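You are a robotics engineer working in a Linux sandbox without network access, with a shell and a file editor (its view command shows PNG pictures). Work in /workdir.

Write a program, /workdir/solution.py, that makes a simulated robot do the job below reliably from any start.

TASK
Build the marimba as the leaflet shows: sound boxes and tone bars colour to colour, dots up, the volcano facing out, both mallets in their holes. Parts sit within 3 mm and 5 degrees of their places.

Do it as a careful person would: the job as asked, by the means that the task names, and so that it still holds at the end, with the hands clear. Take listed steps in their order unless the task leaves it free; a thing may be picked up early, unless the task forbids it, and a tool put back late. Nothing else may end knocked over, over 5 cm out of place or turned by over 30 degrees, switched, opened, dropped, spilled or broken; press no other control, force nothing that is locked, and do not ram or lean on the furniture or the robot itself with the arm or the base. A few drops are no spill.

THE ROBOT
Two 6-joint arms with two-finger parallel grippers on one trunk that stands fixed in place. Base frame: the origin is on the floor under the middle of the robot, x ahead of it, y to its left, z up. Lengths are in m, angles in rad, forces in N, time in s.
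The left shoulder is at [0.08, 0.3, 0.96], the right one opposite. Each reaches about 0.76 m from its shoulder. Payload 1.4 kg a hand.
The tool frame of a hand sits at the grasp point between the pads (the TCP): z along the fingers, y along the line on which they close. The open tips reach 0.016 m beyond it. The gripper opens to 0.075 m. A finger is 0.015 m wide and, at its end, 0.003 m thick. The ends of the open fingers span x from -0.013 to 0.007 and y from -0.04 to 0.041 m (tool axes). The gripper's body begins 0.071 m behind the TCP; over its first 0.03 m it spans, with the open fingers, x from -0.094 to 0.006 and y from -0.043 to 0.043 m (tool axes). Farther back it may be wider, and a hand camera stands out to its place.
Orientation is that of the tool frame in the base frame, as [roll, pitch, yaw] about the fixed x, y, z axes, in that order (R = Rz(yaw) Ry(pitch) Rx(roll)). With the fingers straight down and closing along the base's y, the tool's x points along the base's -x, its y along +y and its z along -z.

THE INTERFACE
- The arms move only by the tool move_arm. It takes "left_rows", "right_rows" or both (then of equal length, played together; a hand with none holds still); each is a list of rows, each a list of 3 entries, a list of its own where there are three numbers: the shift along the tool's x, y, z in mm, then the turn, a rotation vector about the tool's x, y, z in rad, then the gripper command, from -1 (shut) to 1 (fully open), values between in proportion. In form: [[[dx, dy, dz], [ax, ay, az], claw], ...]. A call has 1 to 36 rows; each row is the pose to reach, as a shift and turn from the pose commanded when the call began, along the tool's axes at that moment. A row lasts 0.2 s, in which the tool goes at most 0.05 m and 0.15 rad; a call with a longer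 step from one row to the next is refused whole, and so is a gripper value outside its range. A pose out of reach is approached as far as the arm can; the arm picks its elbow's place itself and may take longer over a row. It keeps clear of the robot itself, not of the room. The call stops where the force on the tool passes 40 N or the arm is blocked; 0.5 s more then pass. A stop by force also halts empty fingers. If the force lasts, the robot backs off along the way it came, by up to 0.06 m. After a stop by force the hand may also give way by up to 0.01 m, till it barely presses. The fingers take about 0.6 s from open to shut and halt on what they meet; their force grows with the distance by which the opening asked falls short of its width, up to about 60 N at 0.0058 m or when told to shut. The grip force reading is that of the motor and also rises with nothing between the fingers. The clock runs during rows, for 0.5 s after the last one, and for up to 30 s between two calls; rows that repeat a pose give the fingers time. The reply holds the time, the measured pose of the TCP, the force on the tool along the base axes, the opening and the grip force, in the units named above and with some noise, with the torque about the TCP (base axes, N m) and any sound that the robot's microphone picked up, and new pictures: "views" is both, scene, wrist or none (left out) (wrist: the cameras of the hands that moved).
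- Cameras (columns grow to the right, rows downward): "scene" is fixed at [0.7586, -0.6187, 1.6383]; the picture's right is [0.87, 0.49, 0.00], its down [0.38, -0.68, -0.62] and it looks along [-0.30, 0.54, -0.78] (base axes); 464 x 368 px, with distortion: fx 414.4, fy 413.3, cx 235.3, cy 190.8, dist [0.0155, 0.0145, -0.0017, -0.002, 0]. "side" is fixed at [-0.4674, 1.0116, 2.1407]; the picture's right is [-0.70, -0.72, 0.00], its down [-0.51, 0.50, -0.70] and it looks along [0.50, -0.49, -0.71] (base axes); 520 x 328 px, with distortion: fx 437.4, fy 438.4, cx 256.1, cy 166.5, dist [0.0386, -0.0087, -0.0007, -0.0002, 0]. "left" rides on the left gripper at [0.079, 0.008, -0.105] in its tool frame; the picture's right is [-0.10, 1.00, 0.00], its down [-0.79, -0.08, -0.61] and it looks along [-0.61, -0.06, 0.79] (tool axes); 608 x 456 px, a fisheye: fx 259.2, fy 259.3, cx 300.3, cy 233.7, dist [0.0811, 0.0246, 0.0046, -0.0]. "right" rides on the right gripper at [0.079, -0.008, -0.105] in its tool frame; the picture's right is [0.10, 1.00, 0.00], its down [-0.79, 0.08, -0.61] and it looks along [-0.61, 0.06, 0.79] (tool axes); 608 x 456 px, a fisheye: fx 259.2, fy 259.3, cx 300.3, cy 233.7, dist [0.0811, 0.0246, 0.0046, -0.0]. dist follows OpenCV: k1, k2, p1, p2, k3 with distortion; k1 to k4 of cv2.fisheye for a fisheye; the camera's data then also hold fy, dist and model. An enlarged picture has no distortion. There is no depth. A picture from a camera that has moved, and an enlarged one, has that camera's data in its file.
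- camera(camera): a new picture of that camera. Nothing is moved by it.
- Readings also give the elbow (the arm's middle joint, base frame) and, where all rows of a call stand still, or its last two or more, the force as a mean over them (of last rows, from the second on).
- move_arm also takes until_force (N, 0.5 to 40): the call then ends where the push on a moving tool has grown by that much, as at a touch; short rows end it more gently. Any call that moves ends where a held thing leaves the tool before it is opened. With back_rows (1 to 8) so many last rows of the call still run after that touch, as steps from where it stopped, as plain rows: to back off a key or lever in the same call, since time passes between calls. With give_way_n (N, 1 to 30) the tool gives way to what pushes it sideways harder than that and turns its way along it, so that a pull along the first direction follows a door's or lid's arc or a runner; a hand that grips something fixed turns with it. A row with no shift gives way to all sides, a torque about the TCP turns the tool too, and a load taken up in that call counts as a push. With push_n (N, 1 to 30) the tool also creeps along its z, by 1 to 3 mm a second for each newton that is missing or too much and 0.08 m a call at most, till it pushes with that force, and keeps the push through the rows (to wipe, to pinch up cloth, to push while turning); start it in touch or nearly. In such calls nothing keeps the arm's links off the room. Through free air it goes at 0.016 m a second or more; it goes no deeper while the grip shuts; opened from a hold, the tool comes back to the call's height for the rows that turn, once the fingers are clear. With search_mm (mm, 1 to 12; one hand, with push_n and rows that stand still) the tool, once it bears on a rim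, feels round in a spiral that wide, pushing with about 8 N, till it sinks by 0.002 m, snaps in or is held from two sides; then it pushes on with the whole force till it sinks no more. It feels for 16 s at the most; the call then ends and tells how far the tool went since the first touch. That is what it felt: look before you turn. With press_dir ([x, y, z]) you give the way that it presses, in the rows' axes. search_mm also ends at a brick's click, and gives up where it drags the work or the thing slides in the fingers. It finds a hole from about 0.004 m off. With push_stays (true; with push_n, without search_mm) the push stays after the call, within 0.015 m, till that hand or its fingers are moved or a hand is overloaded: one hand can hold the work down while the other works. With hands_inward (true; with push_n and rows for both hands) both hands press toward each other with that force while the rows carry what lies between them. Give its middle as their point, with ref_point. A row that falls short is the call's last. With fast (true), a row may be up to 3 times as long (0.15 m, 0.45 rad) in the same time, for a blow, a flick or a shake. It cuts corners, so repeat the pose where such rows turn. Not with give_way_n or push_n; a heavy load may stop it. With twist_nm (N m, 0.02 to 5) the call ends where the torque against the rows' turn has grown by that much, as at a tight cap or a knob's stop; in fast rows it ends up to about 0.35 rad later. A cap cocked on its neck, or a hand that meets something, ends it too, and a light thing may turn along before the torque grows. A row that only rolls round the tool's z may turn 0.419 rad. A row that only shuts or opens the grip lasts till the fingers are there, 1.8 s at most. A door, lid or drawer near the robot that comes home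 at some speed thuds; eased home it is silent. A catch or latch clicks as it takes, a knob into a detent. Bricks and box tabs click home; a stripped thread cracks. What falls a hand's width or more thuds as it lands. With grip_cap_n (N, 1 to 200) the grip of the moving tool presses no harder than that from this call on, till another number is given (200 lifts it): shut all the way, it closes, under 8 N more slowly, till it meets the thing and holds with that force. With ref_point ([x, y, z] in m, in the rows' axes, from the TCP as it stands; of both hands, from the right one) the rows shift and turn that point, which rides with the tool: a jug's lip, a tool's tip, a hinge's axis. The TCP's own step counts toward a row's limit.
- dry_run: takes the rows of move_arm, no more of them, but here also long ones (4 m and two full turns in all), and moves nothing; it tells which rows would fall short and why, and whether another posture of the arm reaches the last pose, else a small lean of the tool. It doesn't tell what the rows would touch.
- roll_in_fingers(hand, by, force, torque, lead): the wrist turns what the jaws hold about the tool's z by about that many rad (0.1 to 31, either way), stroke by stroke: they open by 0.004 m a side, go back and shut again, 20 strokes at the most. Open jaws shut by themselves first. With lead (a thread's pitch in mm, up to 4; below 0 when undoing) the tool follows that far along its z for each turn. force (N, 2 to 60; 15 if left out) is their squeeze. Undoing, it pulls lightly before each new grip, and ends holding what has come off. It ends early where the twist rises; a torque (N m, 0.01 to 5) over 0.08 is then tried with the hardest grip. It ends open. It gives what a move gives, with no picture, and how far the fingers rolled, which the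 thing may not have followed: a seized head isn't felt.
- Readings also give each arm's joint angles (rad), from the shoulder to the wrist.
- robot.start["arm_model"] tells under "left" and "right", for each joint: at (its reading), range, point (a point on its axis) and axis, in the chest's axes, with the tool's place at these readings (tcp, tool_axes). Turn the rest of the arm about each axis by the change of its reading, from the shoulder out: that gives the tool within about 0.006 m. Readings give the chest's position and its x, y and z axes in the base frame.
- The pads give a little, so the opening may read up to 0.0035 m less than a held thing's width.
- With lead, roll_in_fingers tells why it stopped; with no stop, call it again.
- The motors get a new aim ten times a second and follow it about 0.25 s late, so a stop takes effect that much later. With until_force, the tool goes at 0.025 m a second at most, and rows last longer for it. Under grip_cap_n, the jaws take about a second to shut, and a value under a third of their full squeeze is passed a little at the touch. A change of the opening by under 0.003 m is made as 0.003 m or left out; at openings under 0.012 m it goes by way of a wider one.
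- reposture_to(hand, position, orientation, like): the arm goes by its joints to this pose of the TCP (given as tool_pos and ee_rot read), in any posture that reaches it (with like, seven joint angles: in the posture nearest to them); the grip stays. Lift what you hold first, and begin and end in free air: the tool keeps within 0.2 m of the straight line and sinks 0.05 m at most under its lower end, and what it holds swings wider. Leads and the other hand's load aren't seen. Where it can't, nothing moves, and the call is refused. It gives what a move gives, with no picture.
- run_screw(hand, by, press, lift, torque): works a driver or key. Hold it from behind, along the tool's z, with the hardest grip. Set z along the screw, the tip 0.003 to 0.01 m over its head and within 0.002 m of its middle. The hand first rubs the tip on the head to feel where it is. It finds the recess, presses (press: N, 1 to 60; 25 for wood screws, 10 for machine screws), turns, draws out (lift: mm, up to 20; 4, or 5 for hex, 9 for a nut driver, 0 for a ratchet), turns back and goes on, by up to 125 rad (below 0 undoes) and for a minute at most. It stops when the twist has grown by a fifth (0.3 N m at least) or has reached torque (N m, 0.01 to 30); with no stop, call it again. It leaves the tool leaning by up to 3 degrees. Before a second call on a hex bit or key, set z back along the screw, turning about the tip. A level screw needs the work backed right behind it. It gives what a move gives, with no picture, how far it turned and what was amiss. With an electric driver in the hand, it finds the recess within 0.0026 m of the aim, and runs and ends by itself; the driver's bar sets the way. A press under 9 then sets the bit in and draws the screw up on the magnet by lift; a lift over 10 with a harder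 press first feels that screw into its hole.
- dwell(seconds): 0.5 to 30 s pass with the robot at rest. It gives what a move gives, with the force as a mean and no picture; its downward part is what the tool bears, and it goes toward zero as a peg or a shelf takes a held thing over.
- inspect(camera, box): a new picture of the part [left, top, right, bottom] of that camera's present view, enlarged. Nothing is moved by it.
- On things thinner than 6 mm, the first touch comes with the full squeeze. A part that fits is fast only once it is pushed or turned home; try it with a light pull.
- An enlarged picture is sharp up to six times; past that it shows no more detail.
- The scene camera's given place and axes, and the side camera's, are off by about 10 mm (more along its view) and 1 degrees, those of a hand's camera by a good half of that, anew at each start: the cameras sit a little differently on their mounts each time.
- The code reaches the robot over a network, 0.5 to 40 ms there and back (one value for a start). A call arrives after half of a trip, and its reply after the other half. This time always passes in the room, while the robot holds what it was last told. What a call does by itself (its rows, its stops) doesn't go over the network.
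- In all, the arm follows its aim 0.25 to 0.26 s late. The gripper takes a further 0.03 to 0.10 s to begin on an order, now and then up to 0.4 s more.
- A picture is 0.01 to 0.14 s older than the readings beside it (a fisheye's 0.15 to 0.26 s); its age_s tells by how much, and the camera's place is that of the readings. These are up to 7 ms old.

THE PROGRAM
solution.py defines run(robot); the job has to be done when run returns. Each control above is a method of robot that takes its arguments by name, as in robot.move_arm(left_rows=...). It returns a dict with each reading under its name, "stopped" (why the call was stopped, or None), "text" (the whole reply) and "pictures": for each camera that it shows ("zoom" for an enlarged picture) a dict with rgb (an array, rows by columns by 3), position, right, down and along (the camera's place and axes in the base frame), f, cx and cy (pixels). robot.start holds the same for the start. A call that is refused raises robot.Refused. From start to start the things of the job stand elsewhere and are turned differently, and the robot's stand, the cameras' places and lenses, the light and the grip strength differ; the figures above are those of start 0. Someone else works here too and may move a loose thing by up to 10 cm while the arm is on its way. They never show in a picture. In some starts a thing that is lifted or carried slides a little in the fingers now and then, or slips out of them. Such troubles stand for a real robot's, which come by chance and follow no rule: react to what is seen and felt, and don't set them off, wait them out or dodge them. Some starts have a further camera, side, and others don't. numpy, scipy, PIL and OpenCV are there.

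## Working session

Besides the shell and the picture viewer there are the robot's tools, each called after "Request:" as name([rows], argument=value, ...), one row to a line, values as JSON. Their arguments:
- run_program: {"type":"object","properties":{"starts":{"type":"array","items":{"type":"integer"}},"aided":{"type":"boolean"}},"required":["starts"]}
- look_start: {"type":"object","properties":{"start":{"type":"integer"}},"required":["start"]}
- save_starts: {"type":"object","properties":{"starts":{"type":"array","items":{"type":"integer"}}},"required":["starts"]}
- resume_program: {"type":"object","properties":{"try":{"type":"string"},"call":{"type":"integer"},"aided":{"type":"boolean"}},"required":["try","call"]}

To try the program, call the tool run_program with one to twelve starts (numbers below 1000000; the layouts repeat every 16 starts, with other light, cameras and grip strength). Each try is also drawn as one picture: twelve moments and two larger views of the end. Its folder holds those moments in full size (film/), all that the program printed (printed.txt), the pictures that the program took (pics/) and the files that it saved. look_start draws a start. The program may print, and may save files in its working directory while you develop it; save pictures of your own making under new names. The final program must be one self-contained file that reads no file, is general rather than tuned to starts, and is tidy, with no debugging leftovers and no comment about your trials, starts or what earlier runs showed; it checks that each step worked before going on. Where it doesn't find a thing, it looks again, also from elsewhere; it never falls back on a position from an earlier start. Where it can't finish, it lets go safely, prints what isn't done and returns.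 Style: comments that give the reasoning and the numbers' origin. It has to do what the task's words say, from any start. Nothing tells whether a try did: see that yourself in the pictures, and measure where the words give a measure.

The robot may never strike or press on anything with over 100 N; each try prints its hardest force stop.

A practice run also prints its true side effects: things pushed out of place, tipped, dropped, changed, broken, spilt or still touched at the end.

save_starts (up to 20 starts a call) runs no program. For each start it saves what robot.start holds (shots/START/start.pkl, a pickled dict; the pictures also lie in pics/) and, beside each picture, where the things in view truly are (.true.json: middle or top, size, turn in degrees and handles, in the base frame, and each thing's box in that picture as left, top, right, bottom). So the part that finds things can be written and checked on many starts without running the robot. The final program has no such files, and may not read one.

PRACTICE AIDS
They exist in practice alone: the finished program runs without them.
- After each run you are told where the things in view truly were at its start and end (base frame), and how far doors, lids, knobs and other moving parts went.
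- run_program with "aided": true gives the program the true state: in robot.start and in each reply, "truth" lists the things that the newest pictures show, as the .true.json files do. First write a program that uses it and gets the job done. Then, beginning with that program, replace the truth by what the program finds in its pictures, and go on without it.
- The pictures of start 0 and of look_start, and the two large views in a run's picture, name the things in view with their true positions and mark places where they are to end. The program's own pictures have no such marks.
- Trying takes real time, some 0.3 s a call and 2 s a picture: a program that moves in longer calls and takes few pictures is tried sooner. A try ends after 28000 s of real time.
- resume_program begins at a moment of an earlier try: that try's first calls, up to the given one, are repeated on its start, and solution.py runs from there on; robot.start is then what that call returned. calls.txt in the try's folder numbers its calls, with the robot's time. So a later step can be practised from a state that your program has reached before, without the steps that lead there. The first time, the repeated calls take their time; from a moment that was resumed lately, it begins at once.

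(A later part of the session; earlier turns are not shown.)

```bash
cd /workdir && cat src/g_world.py
```

```text
# ======================================================================================
# The world as the program knows it
# ======================================================================================

BAR_NAMES, BOX_NAMES = [f"{colour} bar" for colour in COLOURS], [f"{colour} box" for colour in COLOURS]
MALLET_NAMES = ["first mallet", "second mallet"]
# Each loose part with the paint that gives it away. The plainest colours come first, since a part
# that is found no longer misleads the search for the others.
PARTS = {names[k]: (shapes[k], COLOURS[k]) for names, shapes in ((BOX_NAMES, BOXES), (BAR_NAMES, BARS))
         for k in (3, 4, 5, 6, 7, 2, 0, 1)}
PARTS.update({"panel": (PANEL, "pine"), **{name: (MALLET, "head") for name in MALLET_NAMES}})

# Where each part belongs, in the frame's axes. A collar rests on the deck and a bar on the rails.
SEATS = {name: seat(slot_x(k), 0, DECK + 20 - box_length(k) / 2) for k, name in enumerate(BOX_NAMES)}
SEATS["panel"] = seat(0, -81.3, SILL + 33.5)
SEATS.update({name: seat(slot_x(k), 0, RAIL + 7.7) for k, name in enumerate(BAR_NAMES)})
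SEATS.update({name: seat(222, y, MALLET_FOOT) for name, y in zip(MALLET_NAMES, (32, -32))})

# Joint angles, the same for either arm: out of the way at the side, and a round of outlooks that
# keep the hand above everything and between them show the arm's half of the table from all sides.
HOME = np.array([-0.9, -0.1, 1.6, 1.4, 1.57, 0])
OUTLOOKS = np.array([[-0.05, 0.04, 1.73, 1.22, 1.99, -0.78], [-0.21, 0.33, 1.3, 1.11, 1.53, -1.38],
                     [0.06, 0.38, 1.2, 1.22, 1.34, -1.66], [0.42, 0.62, 1.1, 0.91, 1.89, -1.96],
                     [0.72, 0.49, 1.23, 1.44, 2.0, -1.96], [0.88, 0.2, 1.57, 1.3, 1.79, -1.96],
                     [0.08, -0.22, 1.97, 0.93, 1.31, -0.48], [0.32, -0.16, 1.86, 1.04, 1.19, 1.1],
                     [-0.54, -0.18, 2.07, 1.44, 0.95, 0.67]])
PAST_FINGERS = [110, 45, 490, 300]      # the part of a hand camera's picture that the hand leaves free
WORK_AREA = np.array([[0.13, -0.66], [0.87, 0.66]])
GOOD_MATCH = 0.5                        # right poses reach 0.6 to 0.9, wrong ones stay under 0.4


def table_gains(views):
    """Gains for a camera's red, green and blue that make the bare table mid grey."""
    colours = []
    for view in views:
        pixels = grid(*(np.arange(4, side - 4, 8) for side in view.size))
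        rays = view.rays(pixels)
        x, y, _ = (view.eye + rays * ((TABLE_TOP - view.eye[2]) / np.minimum(rays[:, 2:], -1e-3))).T
        bare = (x > 0.3) & (x < 0.85) & (np.abs(y) < 0.6) & (trace(view.eye, rays, view.riders + view.others)[1] < 0)
        colours.append(view.raw[tuple(pixels[bare].astype(int).T[::-1])])
    colours = np.vstack(colours).astype(float)
    colours = colours[(colours.min(1) > 0.62 * colours.max(1)) & (colours[:, 1] > 60)]
    shadow, paper = np.percentile(colours[:, 1], (30, 75))
    return PAINTS["table"] / np.median(colours[(colours[:, 1] >= shadow) & (colours[:, 1] <= paper)], 0)


def places_within(low, high):
    """Points at which a coloured patch of a part may be: on the table, in the rack or on the frame."""
    low, high = np.maximum(low, WORK_AREA[0]), np.minimum(high, WORK_AREA[1])
    heights = TABLE_TOP + MM * np.array([12, 27, 45, 65, 85, 105, 125, 145, 165, 185])
    return grid(np.arange(low[0], high[0], 0.009), np.arange(low[1], high[1], 0.009), heights)


class World:
    """The frame's first found pose defines the base frame; the arms' error models take up the rest."""

    def __init__(self, robot):
        self.robot = robot
        self.arms = {name: Arm(robot, name) for name in ("left", "right")}
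        self.things = {"trunk": Thing("trunk", TRUNK, np.eye(4)), "table": Thing("table", TABLE, shift((0.14, 0, TABLE_TOP)))}
        self.gains, self.mounts = {}, {}        # each camera's white balance, and the fixed ones' true poses
        self.seated, self.suspects = set(), set()

    def __getitem__(self, name):
        return self.things[name]

    @property
    def scene(self):
        return list(self.things.values())

    def other(self, arm):
        return self.arms["left" if arm.name == "right" else "right"]

    def space(self, arm, without=(), other=None):
        """What is in an arm's way; `other` is a posture to reckon the other arm in."""
        mate = self.other(arm)
        things = [thing for thing in self.scene if thing is not arm.held and thing not in without]
        return Space(arm, things + mate.links(mate.q if other is None else other, mate.width), self["table"].T[0, 3])

    def travel(self, arm, q, opening=None, rest=1):
        opening = arm.opening if opening is None else opening
        arm.follow(self.space(arm).route(arm.q, q, arm.width if arm.held else opening, arm.load), opening, rest)

    def park(self, arm):
        if np.abs(arm.q - HOME).max() > 0.1:
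            self.travel(arm, HOME)

    # ---- pictures

    def picture(self, camera, box):
        reply = self.robot.inspect(camera=camera, box=[int(side) for side in box])
        postures = {name: (arm.motors, arm.lash, arm.width) for name, arm in self.arms.items()}
        view = View(reply["pictures"]["zoom"], camera, postures, self.gains.get(camera, 1))
        view.T = self.mounts.get(camera, view.T)
        return self.put_arms(view)

    def put_arms(self, view):
        """Tell a view where the robot's links were when it was taken."""
        view.riders, view.others = [], []
        for name, (motors, lash, width) in view.postures.items():
            arm = self.arms[name]
            links = arm.links(motors + arm.give(motors, lash, arm.errors), width)
            if name == view.camera:
                view.T, view.riders = links[2].T @ arm.lens, links[:3]
            else:
                view.others += links
        return view

    def freedom_of(self, view, on_hand=False):
        basis = self.arms[view.camera].expect(view, on_hand)
        freedom = Freedom([self.put_arms(view)], view.T)
        freedom.basis, freedom.members = basis, [view] if on_hand else freedom.members
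        return freedom

    def tiles(self, camera):
        """The work area as a fixed camera sees it, in pictures about half a metre wide."""
        whole = View(self.robot.start["pictures"][camera])
        corners = whole.project(grid((0.17, 0.87), (-0.6, 0.6), (TABLE_TOP, TABLE_TOP + 0.06)))[0]
        low, high = np.maximum(corners.min(0), 0), np.minimum(corners.max(0), whole.size)
        counts = np.maximum(np.round((high - low) * norm(whole.eye - [0.5, 0, TABLE_TOP]) / (0.5 * whole.f)), 1)
        step = (high - low) / counts
        return [self.picture(camera, np.r_[np.maximum(low + k * step - 6, 0), np.minimum(low + (k + 1) * step + 6, whole.size)])
                for k in grid(*map(np.arange, counts))]

    def close_ups(self, point, reach=0.12):
        """Pictures of a place by those fixed cameras that have a clear sight of some of it."""
        views, links = [], [link for arm in self.arms.values() for link in arm.links(arm.q, arm.width)]
        for camera, T in self.mounts.items():
            whole, points = View(self.robot.start["pictures"][camera]), point + grid(*[(-0.04, 0, 0.04)] * 2, [0])
            whole.T = T
            (pixel, depth), sight = whole.project(point), points - whole.eye
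            if whole.holds(pixel, 10) and (trace(whole.eye, unit(sight), links)[0] > norm(sight)).mean() > 0.3:
                half = max(reach * whole.f / depth, whole.size[0] / 12)
                views.append(self.picture(camera, np.r_[np.maximum(pixel - half, 0), np.minimum(pixel + half, whole.size)]))
        return views

    def survey(self, arms):
        """Pictures of the whole table, by the fixed cameras and from these arms' outlooks."""
        for arm in self.arms.values():
            self.park(arm)
        views = [view for camera in ("scene", "side") if camera in self.robot.start["pictures"] for view in self.tiles(camera)]
        for arm in arms:
            for q in OUTLOOKS:
                self.travel(arm, q, FULL_OPENING)
                views.append(self.picture(arm.name, PAST_FINGERS))
            self.park(arm)
        return views

    # ---- the first look round

    def take_stock(self, views):
        """Find the frame, calibrate the cameras on it, then find everything else."""
        cameras = {view.camera: [other for other in views if other.camera == view.camera] for view in views}
        for camera, own in cameras.items():
            self.gains[camera] = table_gains(own)
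            for view in own:
                view.balance(self.gains[camera])
        self.find_frame(cameras)
        views = []
        for camera, own in cameras.items():
            views += self.calibrate(self.arms[camera], own) if camera in self.arms else self.register(own)
        for view in views:
            if view.camera not in self.arms:
                self.put_arms(view)
        self["trunk"].T = shift(np.mean([arm.errors[BASE][:3] for arm in self.arms.values()], 0))
        self.find_furniture(views)
        self.find_parts(PARTS, views, places_within(*WORK_AREA))
        for arm in self.arms.values():
            for view in cameras[arm.name][::3]:
                self.find_fingers(arm, view)
        return views

    def find_frame(self, cameras):
        """Colours from all sides place it roughly. Then single pictures, each fitted to the edges by
        itself since no camera's pose is known well yet, vote on which end is which and where it is."""
        evidence, frame = Evidence(sum(cameras.values(), []), self.scene), Thing("frame", FRAME, None)
        poses = flat_poses(np.arange(0.3, 0.8, 0.025), np.arange(-0.35, 0.36, 0.025), np.arange(0, 360, 9) * DEG)
        guesses = np.array(flat_guesses(evidence, FRAME, poses, 6, 0.015))
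        frame.T = guess = guesses[evidence.score(FRAME, guesses, 1000)[0].argmax()]
        self.things["frame"], votes = frame, []
        voters = [view for camera, own in cameras.items() for view in self.by_frame_seen(own)[:3 if camera in self.arms else 1]]
        for frame.T in (guess, guess @ shift(FRAME.middle) @ HALF_TURN @ shift(-FRAME.middle)):
            votes.append([])
            for view in voters:
                eye, freedom = view.T, Freedom([view], shift(frame.centre), 0.014, (0.03, 0.03, 0.045))
                fit_roughly([view], [frame], self.scene, [freedom], 1500, 10)
                fit([view], [frame], self.scene, [freedom])
                agreement, count = match([view], frame, self.scene)
                if agreement > GOOD_MATCH and count > 80:
                    votes[-1].append((agreement - GOOD_MATCH, eye @ inv(view.T) @ frame.T))
                view.T = eye
                self.put_arms(view)
        votes = max(votes, key=lambda votes: sum(weight for weight, _ in votes))
        if not votes:
            raise Setback("the frame isn't in sight")
        mean = sum(weight * T for weight, T in votes)
        frame.T = flat_poses(*mean[:2, 3:] / mean[3, 3], [heading(mean)])[0]

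    def by_frame_seen(self, views):
        return sorted(views, key=lambda view: -(~Edges(view, [self["frame"]], self.scene).plain).sum())

    def register(self, views):
        """Correct a fixed camera's pose (given to about 10 mm and 1 degree) by the frame's edges."""
        frame, freedom = self["frame"], Freedom(views, views[0].T, 0.012, 0.018)
        fit_roughly(views, [frame], self.scene, [freedom], 1500, 10)
        fit(views, [frame], self.scene, [freedom])
        if match(views, frame, self.scene)[0] < GOOD_MATCH + 0.05:
            return []
        self.mounts[views[0].camera] = views[0].T
        return views

    def calibrate(self, arm, views):
        """Learn an arm's errors from its pictures of the frame, those that show the most of it first."""
        frame, left = self["frame"], self.by_frame_seen(views)
        for view in left + left:
            if view in left:
                freedoms = [self.freedom_of(view)]
                if norm(freedoms[0].basis[3:]).max() > 0.012:
                    fit_roughly([view], [frame], self.scene, freedoms, 1500, 10)
                fit([view], [frame], self.scene, freedoms)
                covariance = fit_finely([view], [frame], self.scene, freedoms, (3, 2))
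                agreement, count = match([view], frame, self.scene)
                if agreement > GOOD_MATCH and count > 40:
                    arm.learn(freedoms[0].moved, covariance)
                    left.remove(view)
        if len(left) > len(views) - 3:
            raise Setback(f"the {arm.name} hand's camera can't be matched to the frame")
        for view in left:
            self.freedom_of(view)
        return views

    def find_fingers(self, arm, view):
        """The fingers in a hand camera's picture tell how that camera sits on the hand."""
        freedom = self.freedom_of(view, on_hand=True)
        covariance = fit([view], view.riders[:2], self.scene, [freedom])
        TRACE('fingers', view, freedom.basis @ freedom.moved, [match([view], finger, self.scene) for finger in view.riders[:2]])
        if min(match([view], finger, self.scene)[0] for finger in view.riders[:2]) > GOOD_MATCH:
            arm.learn(freedom.moved, covariance)

    def find_furniture(self, views):
        """The table begins where a third of a line across the room is grey."""
        evidence, xs = Evidence(views, self.scene), np.arange(0.14, 0.45, 0.005)
        points = grid(xs, np.arange(-0.55, 0.55, 0.01), [TABLE_TOP])
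        votes = [evidence.read(chart, points.T, PAINT["table"], rivals=[PAINT["unknown"]])[:2] for chart in evidence.charts]
        line, gain = (np.concatenate(column) for column in zip(*votes))
        line = line * len(xs) // len(points)
        self["table"].T[0, 3] = xs[np.argmax(np.bincount(line, gain >= 0, len(xs)) > np.bincount(line, None, len(xs)) / 3)]
        facing_robot = np.arange(-135, -44, 7.5) * DEG
        for name, shape, step, poses in (
                ("leaflet", LEAFLET, 0.015, flat_poses(np.arange(0.5, 0.95, 0.03), np.arange(-0.6, 0.6, 0.03), facing_robot)),
                ("rack", RACK, 0.01, flat_poses(np.arange(0.17, 0.6, 0.015), np.arange(-0.3, 0.3, 0.03), facing_robot))):
            evidence, thing = Evidence(views, self.scene), Thing(name, shape, None)
            if choose(thing, flat_guesses(evidence, shape, poses, 3, step), views, evidence, self.scene, True)[0] > 0:
                self.things[name] = thing

    def find_parts(self, names, views, places):
        """Seek loose parts, with more guesses each round for those that are still missing."""
        for name in names:
            self.things.pop(name, None)
        places = places[places[:, 0] > self["table"].T[0, 3]]
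        if "leaflet" in self.things:
            places = places[LEAFLET.depth_inside(carry(inv(self["leaflet"].T), places)) < -0.02]
        for count in (2, 4, 8):
            for name in [name for name in names if name not in self.things]:
                shape, paint = PARTS[name][0], PAINT[PARTS[name][1]]
                if name == "panel":
                    self.find_stand(views, places, count)
                evidence, thing = Evidence(views, self.scene), Thing(name, shape, None)
                guesses = self.usual_poses(name) + loose_guesses(evidence, shape, paint, places, count)
                guesses = [thing.T for thing.T in guesses if evidence.lead(thing, paint) > -0.3]
                gain, agreement = choose(thing, guesses, views, evidence, self.scene)
                TRACE('part', count, name, gain, agreement, thing, guesses and evidence.lead(thing, paint))
                if gain > 0 and agreement > GOOD_MATCH - 0.02 * (count - 4) and evidence.lead(thing, paint) > 0:
                    self.things[name] = thing
        for name in names:
            if name in self.things:
                polish(self[name], views, self.scene)
        return [name for name in names if name not in self.things]

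    def usual_poses(self, name):
        """A part may be in its seat, in the stand, or in one of the rack's slots or end holes."""
        poses = [self["frame"].T @ SEATS[name]]
        if name == "panel" and "stand" in self.things:
            poses += [self["stand"].T @ IN_STAND, self["stand"].T @ IN_STAND @ HALF_TURN]
        if name in MALLET_NAMES and "rack" in self.things:
            poses += [self["rack"].T @ seat(x, 0, 8) for x in (-222, 222)]
        if name in BOX_NAMES and "rack" in self.things:
            poses += [self["rack"].T @ seat(x, 0, 8 + box_length(BOX_NAMES.index(name)) / 2) for x in range(-175, 200, 50)]
        return poses

    def find_stand(self, views, places, count):
        """The stand is plain wood, so it is sought together with the panel in it."""
        scene = [thing for thing in self.scene if thing.name != "stand"]
        evidence, both = Evidence(views, scene), Thing("stand", STANDING_PANEL, None)
        places, guesses = places[np.abs(places[:, 2] - TABLE_TOP - 0.05) < 0.025], []
        for place in evidence.spots(PAINT["pine"], places, count // 2) + evidence.spots(PAINT["cream"], places, count):
            poses = flat_poses(*(place[:2, None] + np.arange(-0.06, 0.061, 0.008)), np.arange(0, 180, 10) * DEG)
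            guesses += flat_guesses(evidence.near(place, 7), both.shape, poses, 1, 0.005)
        gain, agreement = choose(both, guesses + [T @ HALF_TURN for T in guesses], views, evidence, scene, True)
        TRACE('part', count, 'stand', gain, agreement, both, 0)
        if gain > 0 and agreement > GOOD_MATCH:
            self.things["stand"] = Thing("stand", STAND, both.T)

    # ---- keeping track

    def leeway(self, thing, doubt):
        """How a thing may have moved: in the plane of the pads, flat on the table, or any way."""
        turn = doubt / min(thing.shape.radius, 0.15)
        for arm in self.arms.values():
            if arm.held is thing:
                return Freedom([thing], thing.T @ inv(arm.hold) @ shift(PINCH), (doubt, 0.3 * MM, doubt), (0.008, turn, 0.008))
        if thing.name == "frame":
            return sliding([thing] + [self[name] for name in self.seated], doubt, turn)
        level = lain_down(thing) if thing.name in PARTS else thing.T
        if level is not None and thing.away_from(level) < 0.1 * MM:
            return sliding([thing], doubt, turn)
        return Freedom([thing], shift(thing.centre), doubt, turn)

    def look(self, arm, wanted, close_up=None):
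        """A picture by an arm's camera (and close-ups of a place by the fixed ones) corrects the arm
        and all that it shows, together. Gives those of the wanted things that aren't where they were."""
        views = [self.picture(arm.name, PAST_FINGERS)] + ([] if close_up is None else self.close_ups(close_up))
        eye, scene = self.freedom_of(views[0]), self.scene
        arm.carry_along()
        eye.members += [arm.held] if arm.held else []
        shown = [thing for thing in scene if thing.name not in ("table", "trunk", "leaflet")]
        counts = sum(np.bincount(Edges(view, shown, scene, 12).owner, minlength=len(scene)) for view in views)
        sought = [thing for thing in shown if thing in wanted or counts[scene.index(thing)] > 8]
        own = {thing: self.leeway(thing, thing.doubt) for thing in sought if thing.name not in self.seated}
        freedoms = [eye, *own.values()] + [Freedom([view], shift(close_up), 1.2 * MM, 0.001) for view in views[1:]]
        fit_finely(views, sought, scene, freedoms, (8, 4), 400)
        lost = [thing for thing in wanted if thing in own]
        for doubt in (3 * MM, 10 * MM):
            for thing in lost:
                before, agreement = [(member, member.T) for member in own[thing].members], match(views, thing, scene)[0]
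                fit(views, [thing], scene, [self.leeway(thing, doubt)])
                if match(views, thing, scene)[0] < agreement + 0.03:
                    for member, member.T in before:
                        pass
            lost = [thing for thing in lost if is_amiss(*match(views, thing, scene))]
        covariance = fit_finely(views, sought, scene, freedoms, (4, 2), 400)
        scores = dict(zip(sought, matches(views, sought, scene)))
        if arm.held:
            arm.hold = inv(views[0].riders[2].T) @ arm.held.T
        if sum((score - GOOD_MATCH) * count for thing, (score, count) in scores.items() if thing is not arm.held) > 0:
            arm.learn(eye.moved, covariance[:6, :6])
        for each in self.arms.values():
            if each.held and each is not arm:
                each.hold = inv(each.tool) @ each.held.T
            each.carry_along()
        for thing, (score, count) in scores.items():
            if is_amiss(score, count):
                self.suspects.add(thing.name)
            elif count > 60:
                self.suspects.discard(thing.name)
                thing.doubt = max(thing.doubt / 2, 0.4 * MM if thing.name == "frame" else MM)
        TRACE('look', arm, views, sought, scores, eye, own)
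        return [thing for thing in wanted if is_amiss(*scores[thing])]


def is_amiss(agreement, count):
    return count > 30 and agreement < GOOD_MATCH - 0.1
```

```bash
cd /workdir && cat src/h_plan.py src/i_hands.py
```

```text
# ======================================================================================
# Planning: how to hold a part, how to get in and out with it, and how to get from here to there
# ======================================================================================

# The room that each block of a link is given even in the tightest place (fingers from tip to root,
# hand, wrist, forearm, upper arm), and what is asked for on top of that on the way between places.
PADS = MM * np.array([1, 0.5, 0.5, 2] * 2 + [5, 7, 7, 7, 7, 7] + [10] * 3 + [15] * 3)
HAND_BLOCKS = 14
ROOMY, TRANSIT_ROOM = 5 * MM, 16 * MM
# Points of a finger's pad, as x and z of the tool, and the one by which a grasp is aimed.
PAD_POINTS, PINCH = MM * grid((-4, 0, 4), (-5, -1, 3, 7, 10.5)), np.array([0, 0, 6 * MM])
# About how far (m) the hand moves for a radian of each joint.
LEVERS = np.array([0.45, 0.5, 0.4, 0.25, 0.2, 0.12])
WAY_STEPS = np.arange(0, 0.17, 0.005)

# A way leads out of a tight place, whose last stretch is `narrow` long. A stop is the hand round a part.
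Way = collections.namedtuple("Way", "direction length narrow cost")
Stop = collections.namedtuple("Stop", "arm pose grasp opening room empty_way loaded_way cost")


def hand_blocks(tool, opening):
    return np.concatenate([blocks_at(link.blocks, T) for link, T in zip(LINKS, hand_poses(tool, opening))], -3)


def arm_blocks(arm, q, opening):
    base = arm.base(arm.errors)
    return np.concatenate([blocks_at(link.blocks, base @ T)
                           for link, T in zip(LINKS, link_poses(arm.side, q, opening))], -3)


def solid(things):
    """The blocks of some things. The table is left out: heights tell that more cheaply."""
    return np.concatenate([blocks_at(thing.shape.blocks, thing.T) for thing in things if thing.shape is not TABLE])


def strain(q, margin):
    """A price for postures near a joint's end or with the elbow nearly straight, where aims are less exact."""
    return 0.6 * np.clip(1 - margin / 0.15, 0, 1) ** 2 + 0.8 * np.clip(1 - (q[..., 2] - LOWEST[2]) / 0.5, 0, 1) ** 2


def tightness(room):
    return 2 * (1 - np.clip(room / ROOMY, 0, 1)) ** 2


class Grasps:
    """Ways to pinch a part: the tool's pose T in the part's axes, the width and a cost. Of each, `lean`
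    is how the tool stands off that pose while the jaws close; the part then turns into line."""

    def __init__(self, T, width, cost, number=None, lean=None):
        self.T, self.width, self.cost = np.asarray(T), np.asarray(width), np.asarray(cost)
        self.number = np.arange(len(T)) if number is None else number
        self.lean = np.broadcast_to(np.eye(4), self.T.shape) if lean is None else lean

    def __len__(self):
        return len(self.T)

    def __getitem__(self, chosen):
        return Grasps(*(column[chosen] for column in (self.T, self.width, self.cost, self.number, self.lean)))

    def leaning(self, angles):
        """The same grasps, each also rolled about one fingertip, so that the other finger goes deeper."""
        more, angles = self[np.tile(np.arange(len(self)), len(angles))], np.repeat(angles, len(self))
        tip = np.c_[np.zeros(len(more)), -np.sign(angles) * more.width / 2, np.full(len(more), FINGER_TIP * MM)]
        more.lean, more.cost = shift(tip) @ pose(rx(angles)) @ shift(-tip), more.cost + 0.4 * (angles != 0) + 4 * np.abs(angles)
        return more


def pinches_across(block, axis):
    """Tool poses that close along an axis of a block, and the share of the pads that bears in each."""
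    low, high, others = block.min(0), block.max(0), [(axis + 1) % 3, (axis + 2) % 3]
    spans = [np.linspace(low[k] + 2 * MM, high[k] - 2 * MM, int(np.clip((high[k] - low[k]) / 0.008, 3, 9)) | 1)
             if k != axis and high[k] - low[k] > 0.009 else [(low[k] + high[k]) / 2] for k in range(3)]
    closing = np.eye(3)[:, [others[1], axis, others[0]]] @ rz(np.array([0, np.pi]))
    R = (closing[:, None] @ ry(np.arange(0, 360, 10) * DEG)).reshape(-1, 3, 3)
    T = (pose(R, grid(*spans)[:, None]) @ shift(-PINCH)).reshape(-1, 4, 4)
    pad = carry(T, np.insert(PAD_POINTS, 1, 0, 1))[..., others]
    bearing = ((pad > low[others] - 0.01 * MM) & (pad < high[others] + 0.01 * MM)).all(-1).mean(-1)
    return T[bearing > 0.35], np.full((bearing > 0.35).sum(), high[axis] - low[axis]), bearing[bearing > 0.35]


@functools.cache
def grasps_of(shape):
    """The cost grows as less of the pads bears and as the lever to the part's middle grows."""
    found = [pinches_across(block, axis) for block in shape.blocks[:2] for axis in range(3)
             if np.ptp(block[:, axis]) < 0.05 and (axis < 2 or len(shape.blocks) == 1)]
    T, width, bearing = (np.concatenate(column) for column in zip(*found))
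    fits = clearance(hand_blocks(T, width + MM), shape.blocks, MM, np.where(PADS > 2 * MM, PADS, 0)[:HAND_BLOCKS]) > 0
    T, width, bearing = T[fits], width[fits], bearing[fits]
    if shape is MALLET:
        T = (pose(rz(np.arange(0, 90, 30) * DEG))[:, None] @ T).reshape(-1, 4, 4)
        width, bearing = np.tile(width, 3), np.tile(bearing, 3)
    return Grasps(T, width, 2 * (1 - bearing) ** 2 + (norm(spot(T, PINCH) - shape.middle) / 0.1) ** 2)


class Space:
    """What an arm has to keep clear of. A load is a shape and its pose in the tool's frame."""

    def __init__(self, arm, things, edge):
        self.arm, self.fixed, self.edge = arm, solid(things), edge

    def room(self, q, opening, enough=TRANSIT_ROOM, also=None):
        """The room beyond its pads that the arm has in some postures. Fingertips may go right down to the table."""
        blocks = arm_blocks(self.arm, q, opening)
        heights = blocks[..., 2].min(-1) - TABLE_TOP
        room = np.where(PADS < 2 * MM, np.minimum(4 * heights, heights + 4 * MM), heights - PADS).min(-1)
        fixed = self.fixed if also is None else np.concatenate([self.fixed, also])
        room[room > 0] = np.minimum(room[room > 0], clearance(blocks[room > 0], fixed, enough, PADS))
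        return np.minimum(room, enough)

    def load_room(self, q, load, chosen=slice(None)):
        blocks = blocks_at(load[0].blocks, self.arm.tool_at(q) @ load[1])
        return np.minimum(clearance(blocks, self.fixed[chosen], TRANSIT_ROOM), blocks[..., 2].min((1, 2)) - TABLE_TOP)

    def way_out(self, tool, opening, load=None, also=None):
        """The best straight way from a tight place into the open, if there is one.
        Blocks that the load sits deep in are a socket, and out of a socket the only way is up."""
        back, inward = -tool[:3, 2], unit((0.06 - tool[0, 3], -0.3 * self.arm.side - tool[1, 3], 0))
        directions, socket = [back, unit(back + UP), UP, unit(back + inward / 2)], np.zeros(len(self.fixed), bool)
        if load:
            own = blocks_at(load[0].blocks, tool @ load[1])
            socket = clearance(self.fixed[:, None], own, MM) < -4 * MM
            slants = [unit(UP + rz(turn) @ inward * 0.7) for turn in np.array([0, 1, -1, 2]) * np.pi / 2]
            directions = [UP] if socket.any() else [UP, unit(back + UP), back, *slants]
        best = None
        for rank, direction in enumerate(directions):
            q, margin = self.arm.solve(shift(np.outer(WAY_STEPS, direction)) @ tool)
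            q = q[:leading(margin > 0)]
            if len(q) < 3:
                continue
            room = self.room(q, opening, also=also)
            passable, squeeze = room > min(room[0], ROOMY) * 0.7 - 0.3 * MM, 0
            if load:
                beside = self.load_room(q, load, ~socket)
                passable &= beside > min(beside[0], 0) - 1.5 * MM
                squeeze, room = max(-beside[2:].min(), 0), np.minimum(room, self.load_room(q, load))
            worth = (room - 0.04 * WAY_STEPS[:len(q)])[:max(leading(passable), 1)]
            end = int(worth.argmax())
            cost = 0.1 * rank + (1 - room[end] / TRANSIT_ROOM) ** 2 + squeeze / (2 * MM)
            if end > 1 and room[end] > 3 * MM and (best is None or cost < best.cost):
                tight = end - leading(room[end:0:-1] > min(room[0], ROOMY) + 2 * MM)
                best = Way(direction, WAY_STEPS[end], WAY_STEPS[min(tight + 1, end)], cost)
            if best and best.cost < 0.1 * rank + 0.15:
                break
        return best

    def route(self, start, goal, opening, load=None):
        """Postures, one a row, along the shortest way through a cloud of trial postures. A link of the
        cloud is only tested once it is on the shortest way, and where it fails, all that pass near fail too.
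        The room asked for grows from what the ends have. A load stays low and over the table, in case it slips."""
        ends, rng = np.array([start, goal]), np.random.default_rng(0)

        def room(q):
            return np.minimum(self.room(q, opening), self.load_room(q, load)) if load else self.room(q, opening)

        def lack(q):
            asked = np.minimum((at_ends + 0.2 * norm((q[:, None] - ends) * LEVERS)).min(1), 0.9 * TRANSIT_ROOM)
            if not load:
                return asked - room(q)
            x, y, _ = spot(self.arm.tool_at(np.vstack([ends, q])) @ load[1], load[0].middle).T
            beyond = np.maximum(min(*x[:2] - 0.015, self.edge + 0.04) - x, np.abs(y) - max(*np.abs(y[:2]) + 0.03, 0.55))
            return np.maximum(asked - room(q), beyond[2:])

        def line(a, b):
            return np.linspace(a, b, int(norm((b - a) * LEVERS) / 0.008) + 2)

        at_ends = room(ends) - 0.25 * np.abs(room(ends)) - MM
        for count, scatter in ((0, 0), (80, 0.15), (300, 0.3), (600, 0.5)):
            shares = np.concatenate([np.repeat(np.linspace(0, 1, 5), 6), np.clip(rng.uniform(-0.2, 1.2, count), 0, 1)])
            rises = np.concatenate([np.tile([0.02, 0.05, 0.09, 0.13, 0.17, 0.22], 5), rng.uniform(0, 0.25, count)])
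            nodes = self.arm.solve(shift(np.outer(rises, UP)) @ self.arm.tool_at(start + np.outer(shares, goal - start)))[0]
            nodes[30:] += rng.normal(0, scatter, (count, 6)) * rng.random((count, 1)) * 0.35 / LEVERS
            nodes = np.clip(nodes, self.arm.lowest + 0.02, self.arm.highest - 0.02)
            nodes = np.vstack([ends, nodes[lack(nodes) <= 0]])
            heights, spans = self.arm.tool_at(nodes)[:, 2, 3] - TABLE_TOP, norm((nodes[:, None] - nodes) * LEVERS) + 1e-9
            lengths, tested = (spans + 0.03) * (1 + bool(load) * (heights + heights[:, None])), set()
            for _ in range(60 + count // 3):
                before, path = dijkstra(lengths, indices=0, return_predecessors=True)[1], [1]
                while path[0] > 0:
                    path.insert(0, before[path[0]])
                if path[0] < 0:
                    break
                for link in zip(path, path[1:]):
                    points = line(*nodes[list(link)])
                    lacking = np.zeros(1) if link in tested else lack(points)
                    if lacking.max() > 0:
                        far = norm((nodes - points[lacking.argmax()]) * LEVERS)
                        share = np.clip((far[:, None] ** 2 - far ** 2 + spans ** 2) / (2 * spans), 0, spans)
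                        passing = (far[:, None] ** 2 - share * (far[:, None] ** 2 - far ** 2 + spans ** 2) / spans + share ** 2)
                        lengths[passing < min(lacking.max() + 0.015, 0.7 * far[:2].min()) ** 2] = np.inf
                        lengths[link] = lengths[link[::-1]] = np.inf
                        break
                    tested.add(link)
                else:
                    return [q for link in zip(path, path[1:]) for q in paced(line(*nodes[list(link)]), room)]
        raise Setback(f"the {self.arm.name} arm has no clear way")


def paced(line, room):
    """Rows along a line of postures: shorter where there is little room, and toward the line's end,
    since the arm trails its aim and would cut the corner."""
    along = norm((line - line[0]) * LEVERS)
    longest = min(0.04, 0.12 * along[-1] / max(np.abs(line[-1] - line[0]).max(), 1e-6))
    steps = np.minimum(np.clip(2.5 * room(line), 0.008, max(longest, 0.008)), 0.008 + 0.9 * (along[-1] - along))
    rows = np.append(0, np.cumsum(np.diff(along) / steps[1:]))
    shares = np.interp(np.linspace(0, rows[-1], int(rows[-1]) + 2)[1:], rows, np.linspace(0, 1, len(line)))
    return line[0] + np.outer(shares, line[-1] - line[0])


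class Stops:
    """The ways in which an arm can have its fingers round a part that stands at one of some poses,
    cheapest first: the grasps, the part's poses, the openings to come and go with, and the costs."""

    def __init__(self, space, shape, poses, grasps, slacks, prices=0.0):
        self.space, self.shape, self.checked, arm = space, shape, {}, space.arm
        place, number = (index.ravel() for index in np.meshgrid(np.arange(len(poses)), np.arange(len(grasps))))
        tools = poses[place] @ (grasps.T @ grasps.lean)[number]
        down = np.nonzero(tools[:, 2, 2] < 0.1)[0]
        (q, q_up), margins = arm.solve(np.array([tools[down], shift(0.02 * UP) @ tools[down]]))
        good = margins.min(0) > 0.01
        place, grasps, q = place[down[good]], grasps[number[down[good]]], q[good]
        cost = (grasps.cost + np.broadcast_to(prices, len(poses))[place]
                + strain(q, margins[0, good]) + 0.3 * strain(q_up[good], margins[1, good]))
        room, opening, widening = np.zeros(len(q)), np.zeros(len(q)), np.arange(len(q))
        for slack in slacks:
            wide = np.minimum(grasps.width[widening] + slack, FULL_OPENING)
            found = np.minimum(space.room(q[widening], wide, ROOMY), (wide - grasps.width[widening]) / 2 - MM)
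            better = found > room[widening]
            widening = widening[better]
            room[widening], opening[widening] = found[better], wide[better]
        cost = cost + tightness(room)
        order = np.argsort(np.where(room > 0, cost, np.inf))[:(room > 0).sum()]
        self.grasps, self.poses, self.opening = grasps[order], poses[place[order]], opening[order]
        self.cost, self.room = cost[order], room[order]

    def __len__(self):
        return len(self.cost)

    def __getitem__(self, k):
        """One of them with its ways, or None if the hand can't get in, or not out with the part."""
        if k not in self.checked:
            grasp, opening = self.grasps.T[k] @ self.grasps.lean[k], self.opening[k]
            tool = self.poses[k] @ grasp
            loaded = self.space.way_out(tool, self.grasps.width[k], (self.shape, inv(grasp)))
            empty = loaded and self.space.way_out(tool, opening, also=blocks_at(self.shape.blocks, self.poses[k]))
            self.checked[k] = empty and Stop(self.space.arm, self.poses[k], self.grasps[[k]], opening, self.room[k],
                                             empty, loaded, self.cost[k] + empty.cost + loaded.cost)
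        return self.checked[k]

    def best(self, tries=25):
        """The cheapest with its ways. Those tried are spread out, as neighbours tend to fail alike."""
        found = None
        for k in np.unique(np.geomspace(1, max(len(self), 1), 2 * tries).astype(int) - 1)[:len(self)]:
            if found and self.cost[k] > found.cost - 0.3:
                break
            if self[k] and not (found and found.cost <= self[k].cost):
                found = self[k]
        return found
# ======================================================================================
# What the hands do: take a part, and put it somewhere
# ======================================================================================

# How much wider than a part the jaws may be to take it, and to let it go.
TAKING_SLACKS, LEAVING_SLACKS = MM * np.array([5, 8, 12, 18]), MM * np.array([4, 6, 9, 12])
FINGERTIPS = MM * np.array([[0, -15, 9], [0, 15, 9]])
HOVER = 6 * MM


def tool_of(stop):
    return stop.pose @ stop.grasp.T[0] @ stop.grasp.lean[0]


def along(way, distance):
    return shift(way.direction * distance)


def stops_to_take(world, arm, thing, grasps, other=None):
    return Stops(world.space(arm, [thing], other), thing.shape, thing.T[None], grasps, TAKING_SLACKS)


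def take(world, thing, stop):
    """Come in by the stop's way, looking afresh at each halt, close the jaws and lift the part out."""
    arm, way = stop.arm, stop.empty_way
    world.travel(arm, arm.solve(along(way, way.length) @ tool_of(stop))[0], stop.opening)
    if world.look(arm, [thing]) or thing.away_from(stop.pose) > 12 * MM:
        raise Setback(f"the {thing.name} isn't where it was")
    stop = stops_to_take(world, arm, thing, stop.grasp).best()
    if not stop or stop.empty_way.direction @ way.direction < 0.99:
        raise Setback(f"from close by there is less room round the {thing.name}")
    way = stop.empty_way
    top, hover = along(way, way.length) @ tool_of(stop), along(way, min(way.narrow + HOVER, way.length))
    try:
        if gap(arm.tool, hover @ tool_of(stop))[0] > 15 * MM:
            arm.glide(hover @ tool_of(stop), opening=stop.opening)
            world.look(arm, [thing])
            stop = stop._replace(pose=thing.T)
        tool = tool_of(stop)
        here = along(way, (arm.tool - tool)[:3, 3] @ way.direction) @ tool
        arm.settle(here, FINGERTIPS, MM + stop.room / 4, way.direction)
        arm.glide(tool, opening=stop.opening)
        miss = arm.settle(tool, FINGERTIPS, 1.5 * MM, tries=2)
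        TRACE('reached', arm, thing, stop, miss)
        if miss > 5 * MM:
            raise Setback(f"the fingers don't get round the {thing.name}")
        close_on(world, arm, thing, stop)
    except Setback:
        arm.grip(stop.opening)
        arm.glide(top)
        thing.doubt = 4 * MM
        raise
    arm.glide(along(stop.loaded_way, stop.loaded_way.length) @ arm.tool, 0.012)
    check_hold(world, arm)


def close_on(world, arm, thing, stop):
    """The pads bring the part into line, so it can differ from the plan only in their plane.
    They give a little, and a part that has yet to turn into line reads wider."""
    width, leaning = stop.grasp.width[0], gap(np.eye(4), stop.grasp.lean[0])[1]
    off = twist_between(np.eye(4), inv(arm.tool) @ tool_of(stop)) * [1, 0, 1, 0, 1, 0]
    arm.grip(0)
    TRACE('closed', arm, thing, width)
    if not -4 * MM < arm.width - width < 2.5 * MM + 0.03 * leaning:
        raise Setback(f"the jaws don't hold the {thing.name} as planned")
    arm.held, arm.hold, thing.doubt = thing, twist_pose(off) @ inv(stop.grasp.T[0]), 2 * MM
    arm.carry_along()
    world.seated.discard(thing.name)


def check_hold(world, arm, also=(), close_up=None):
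    thing = arm.held
    if arm.width < 3 * MM:
        arm.held = None
        world.suspects.add(thing.name)
        raise Setback(f"the {thing.name} slipped out of the fingers")
    lost = world.look(arm, [thing, *also], close_up)
    if lost:
        raise Setback(f"the {lost[0].name} isn't where it should be")


def present_grasp(arm):
    return Grasps(inv(arm.hold)[None], [arm.width + 1.5 * MM], [0.0])


Berth = collections.namedtuple("Berth", "base poses drops prices entry")


def seat_of(world, name):
    """Where a part may be let go, in the frame's axes: at its seat or so little above that it only slides home.
    `entry` is how far above the seat it enters what guides it."""
    shape, turns = PARTS[name][0], np.array([0, np.pi])
    if name in BOX_NAMES:
        entry, drops = box_length(BOX_NAMES.index(name)) - 20, np.array([3, 8, 15, 24, 34])
    elif name in BAR_NAMES:
        entry, drops = PIN_TOP - RAIL, np.array([2, 6, 10])
    elif name in MALLET_NAMES:
        entry, drops, turns = DECK - MALLET_FOOT, np.array([3, 12]), np.arange(0, 360, 20) * DEG
    else:
        entry, drops, turns = DECK - SILL, np.array([3, 12, 24]), np.zeros(1)
    drop, turn = grid(drops * MM, turns).T
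    return Berth(world["frame"], shift(np.outer(drop, UP)) @ SEATS[name] @ pose(rz(turn)), drop, drop / 0.02, entry * MM)


def stops_to_put(world, arm, thing, berth, grasps, other=None):
    space = world.space(arm, [thing], other)
    return Stops(space, thing.shape, berth.base.T @ berth.poses, grasps, LEAVING_SLACKS, berth.prices)


def put(world, arm, berth):
    """Bring the held part over its berth, line it up by sight, lower it and let go."""
    thing, base = arm.held, berth.base

    def plan():
        stop = stops_to_put(world, arm, thing, berth, present_grasp(arm)).best()
        if not stop:
            raise Setback(f"the {thing.name} can't be put in as it lies in the hand")
        chosen = np.abs(base.T @ berth.poses - stop.pose).sum((1, 2)).argmin()
        return stop, berth.poses[chosen], berth.entry - berth.drops[chosen]

    def tool_over(height):
        return shift(height * UP) @ base.T @ goal @ inv(arm.hold)

    stop, goal, entry = plan()
    world.travel(arm, arm.solve(tool_over(stop.loaded_way.length))[0])
    check_hold(world, arm, [base])
    stop, goal, entry = plan()
    if gap(arm.tool, tool_over(stop.loaded_way.length))[0] > 20 * MM:
        world.travel(arm, arm.solve(tool_over(stop.loaded_way.length))[0])
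    corners = carry(goal, thing.shape.hull)
    foot = thing.shape.hull[corners[:, 2] < corners[:, 2].min() + 0.5 * MM]
    foot = foot.mean(0) + 0.6 * (foot - foot.mean(0))
    for attempt in range(4):
        arm.glide(tool_over(entry + HOVER + 2 * MM))
        # The last stretch is made by the shoulder alone, since joints that start together don't keep step.
        for _ in range(3):
            check_hold(world, arm, [base], spot(thing.T, foot.mean(0)))
            touching = arm.solve(tool_over(entry))[0]
            stroke = np.eye(6)[1] * HOVER / norm(spot(thing.T, foot.mean(0))[:2] - (0.08, -0.3 * arm.side))
            ready, before = arm.tool_at(touching - stroke), arm.tool
            miss = arm.settle(ready, carry(arm.hold, foot), 0.4 * MM, unit((tool_over(entry) - ready)[:3, 3]))
            TRACE('lined', arm, thing, miss, gap(arm.tool, before)[0])
            if gap(arm.tool, before)[0] < 1.5 * MM:
                break
        down = arm.q + np.eye(6)[1] * (touching[1] - arm.q[1]) + stroke * min(entry / HOVER, 1.3)
        arm.follow(np.linspace(arm.q, down, 4)[1:])
        TRACE('stroke', arm, thing, down - arm.q)
        arm.glide(tool_over(0))
        check_hold(world, arm, [base], thing.centre)
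        off = carry(inv(base.T) @ thing.T, foot) - carry(goal, foot)
        TRACE('lowered', arm, thing, off)
        if off[:, 2].max() < min(entry / 2, 12 * MM) and norm(off[:, :2]).max() < 5 * MM:
            break
    else:
        arm.glide(tool_over(stop.loaded_way.length))
        raise Setback(f"the {thing.name} won't go in")
    arm.grip(stop.opening)
    arm.held, thing.T, thing.doubt, base.doubt = None, shift(-(berth.entry - entry) * UP) @ base.T @ goal, 2 * MM, MM
    arm.glide(along(stop.empty_way, stop.empty_way.length) @ arm.tool, 0.01)
    if world.look(arm, [thing, base], thing.centre):
        raise Setback(f"the {thing.name} isn't where it was put")
```

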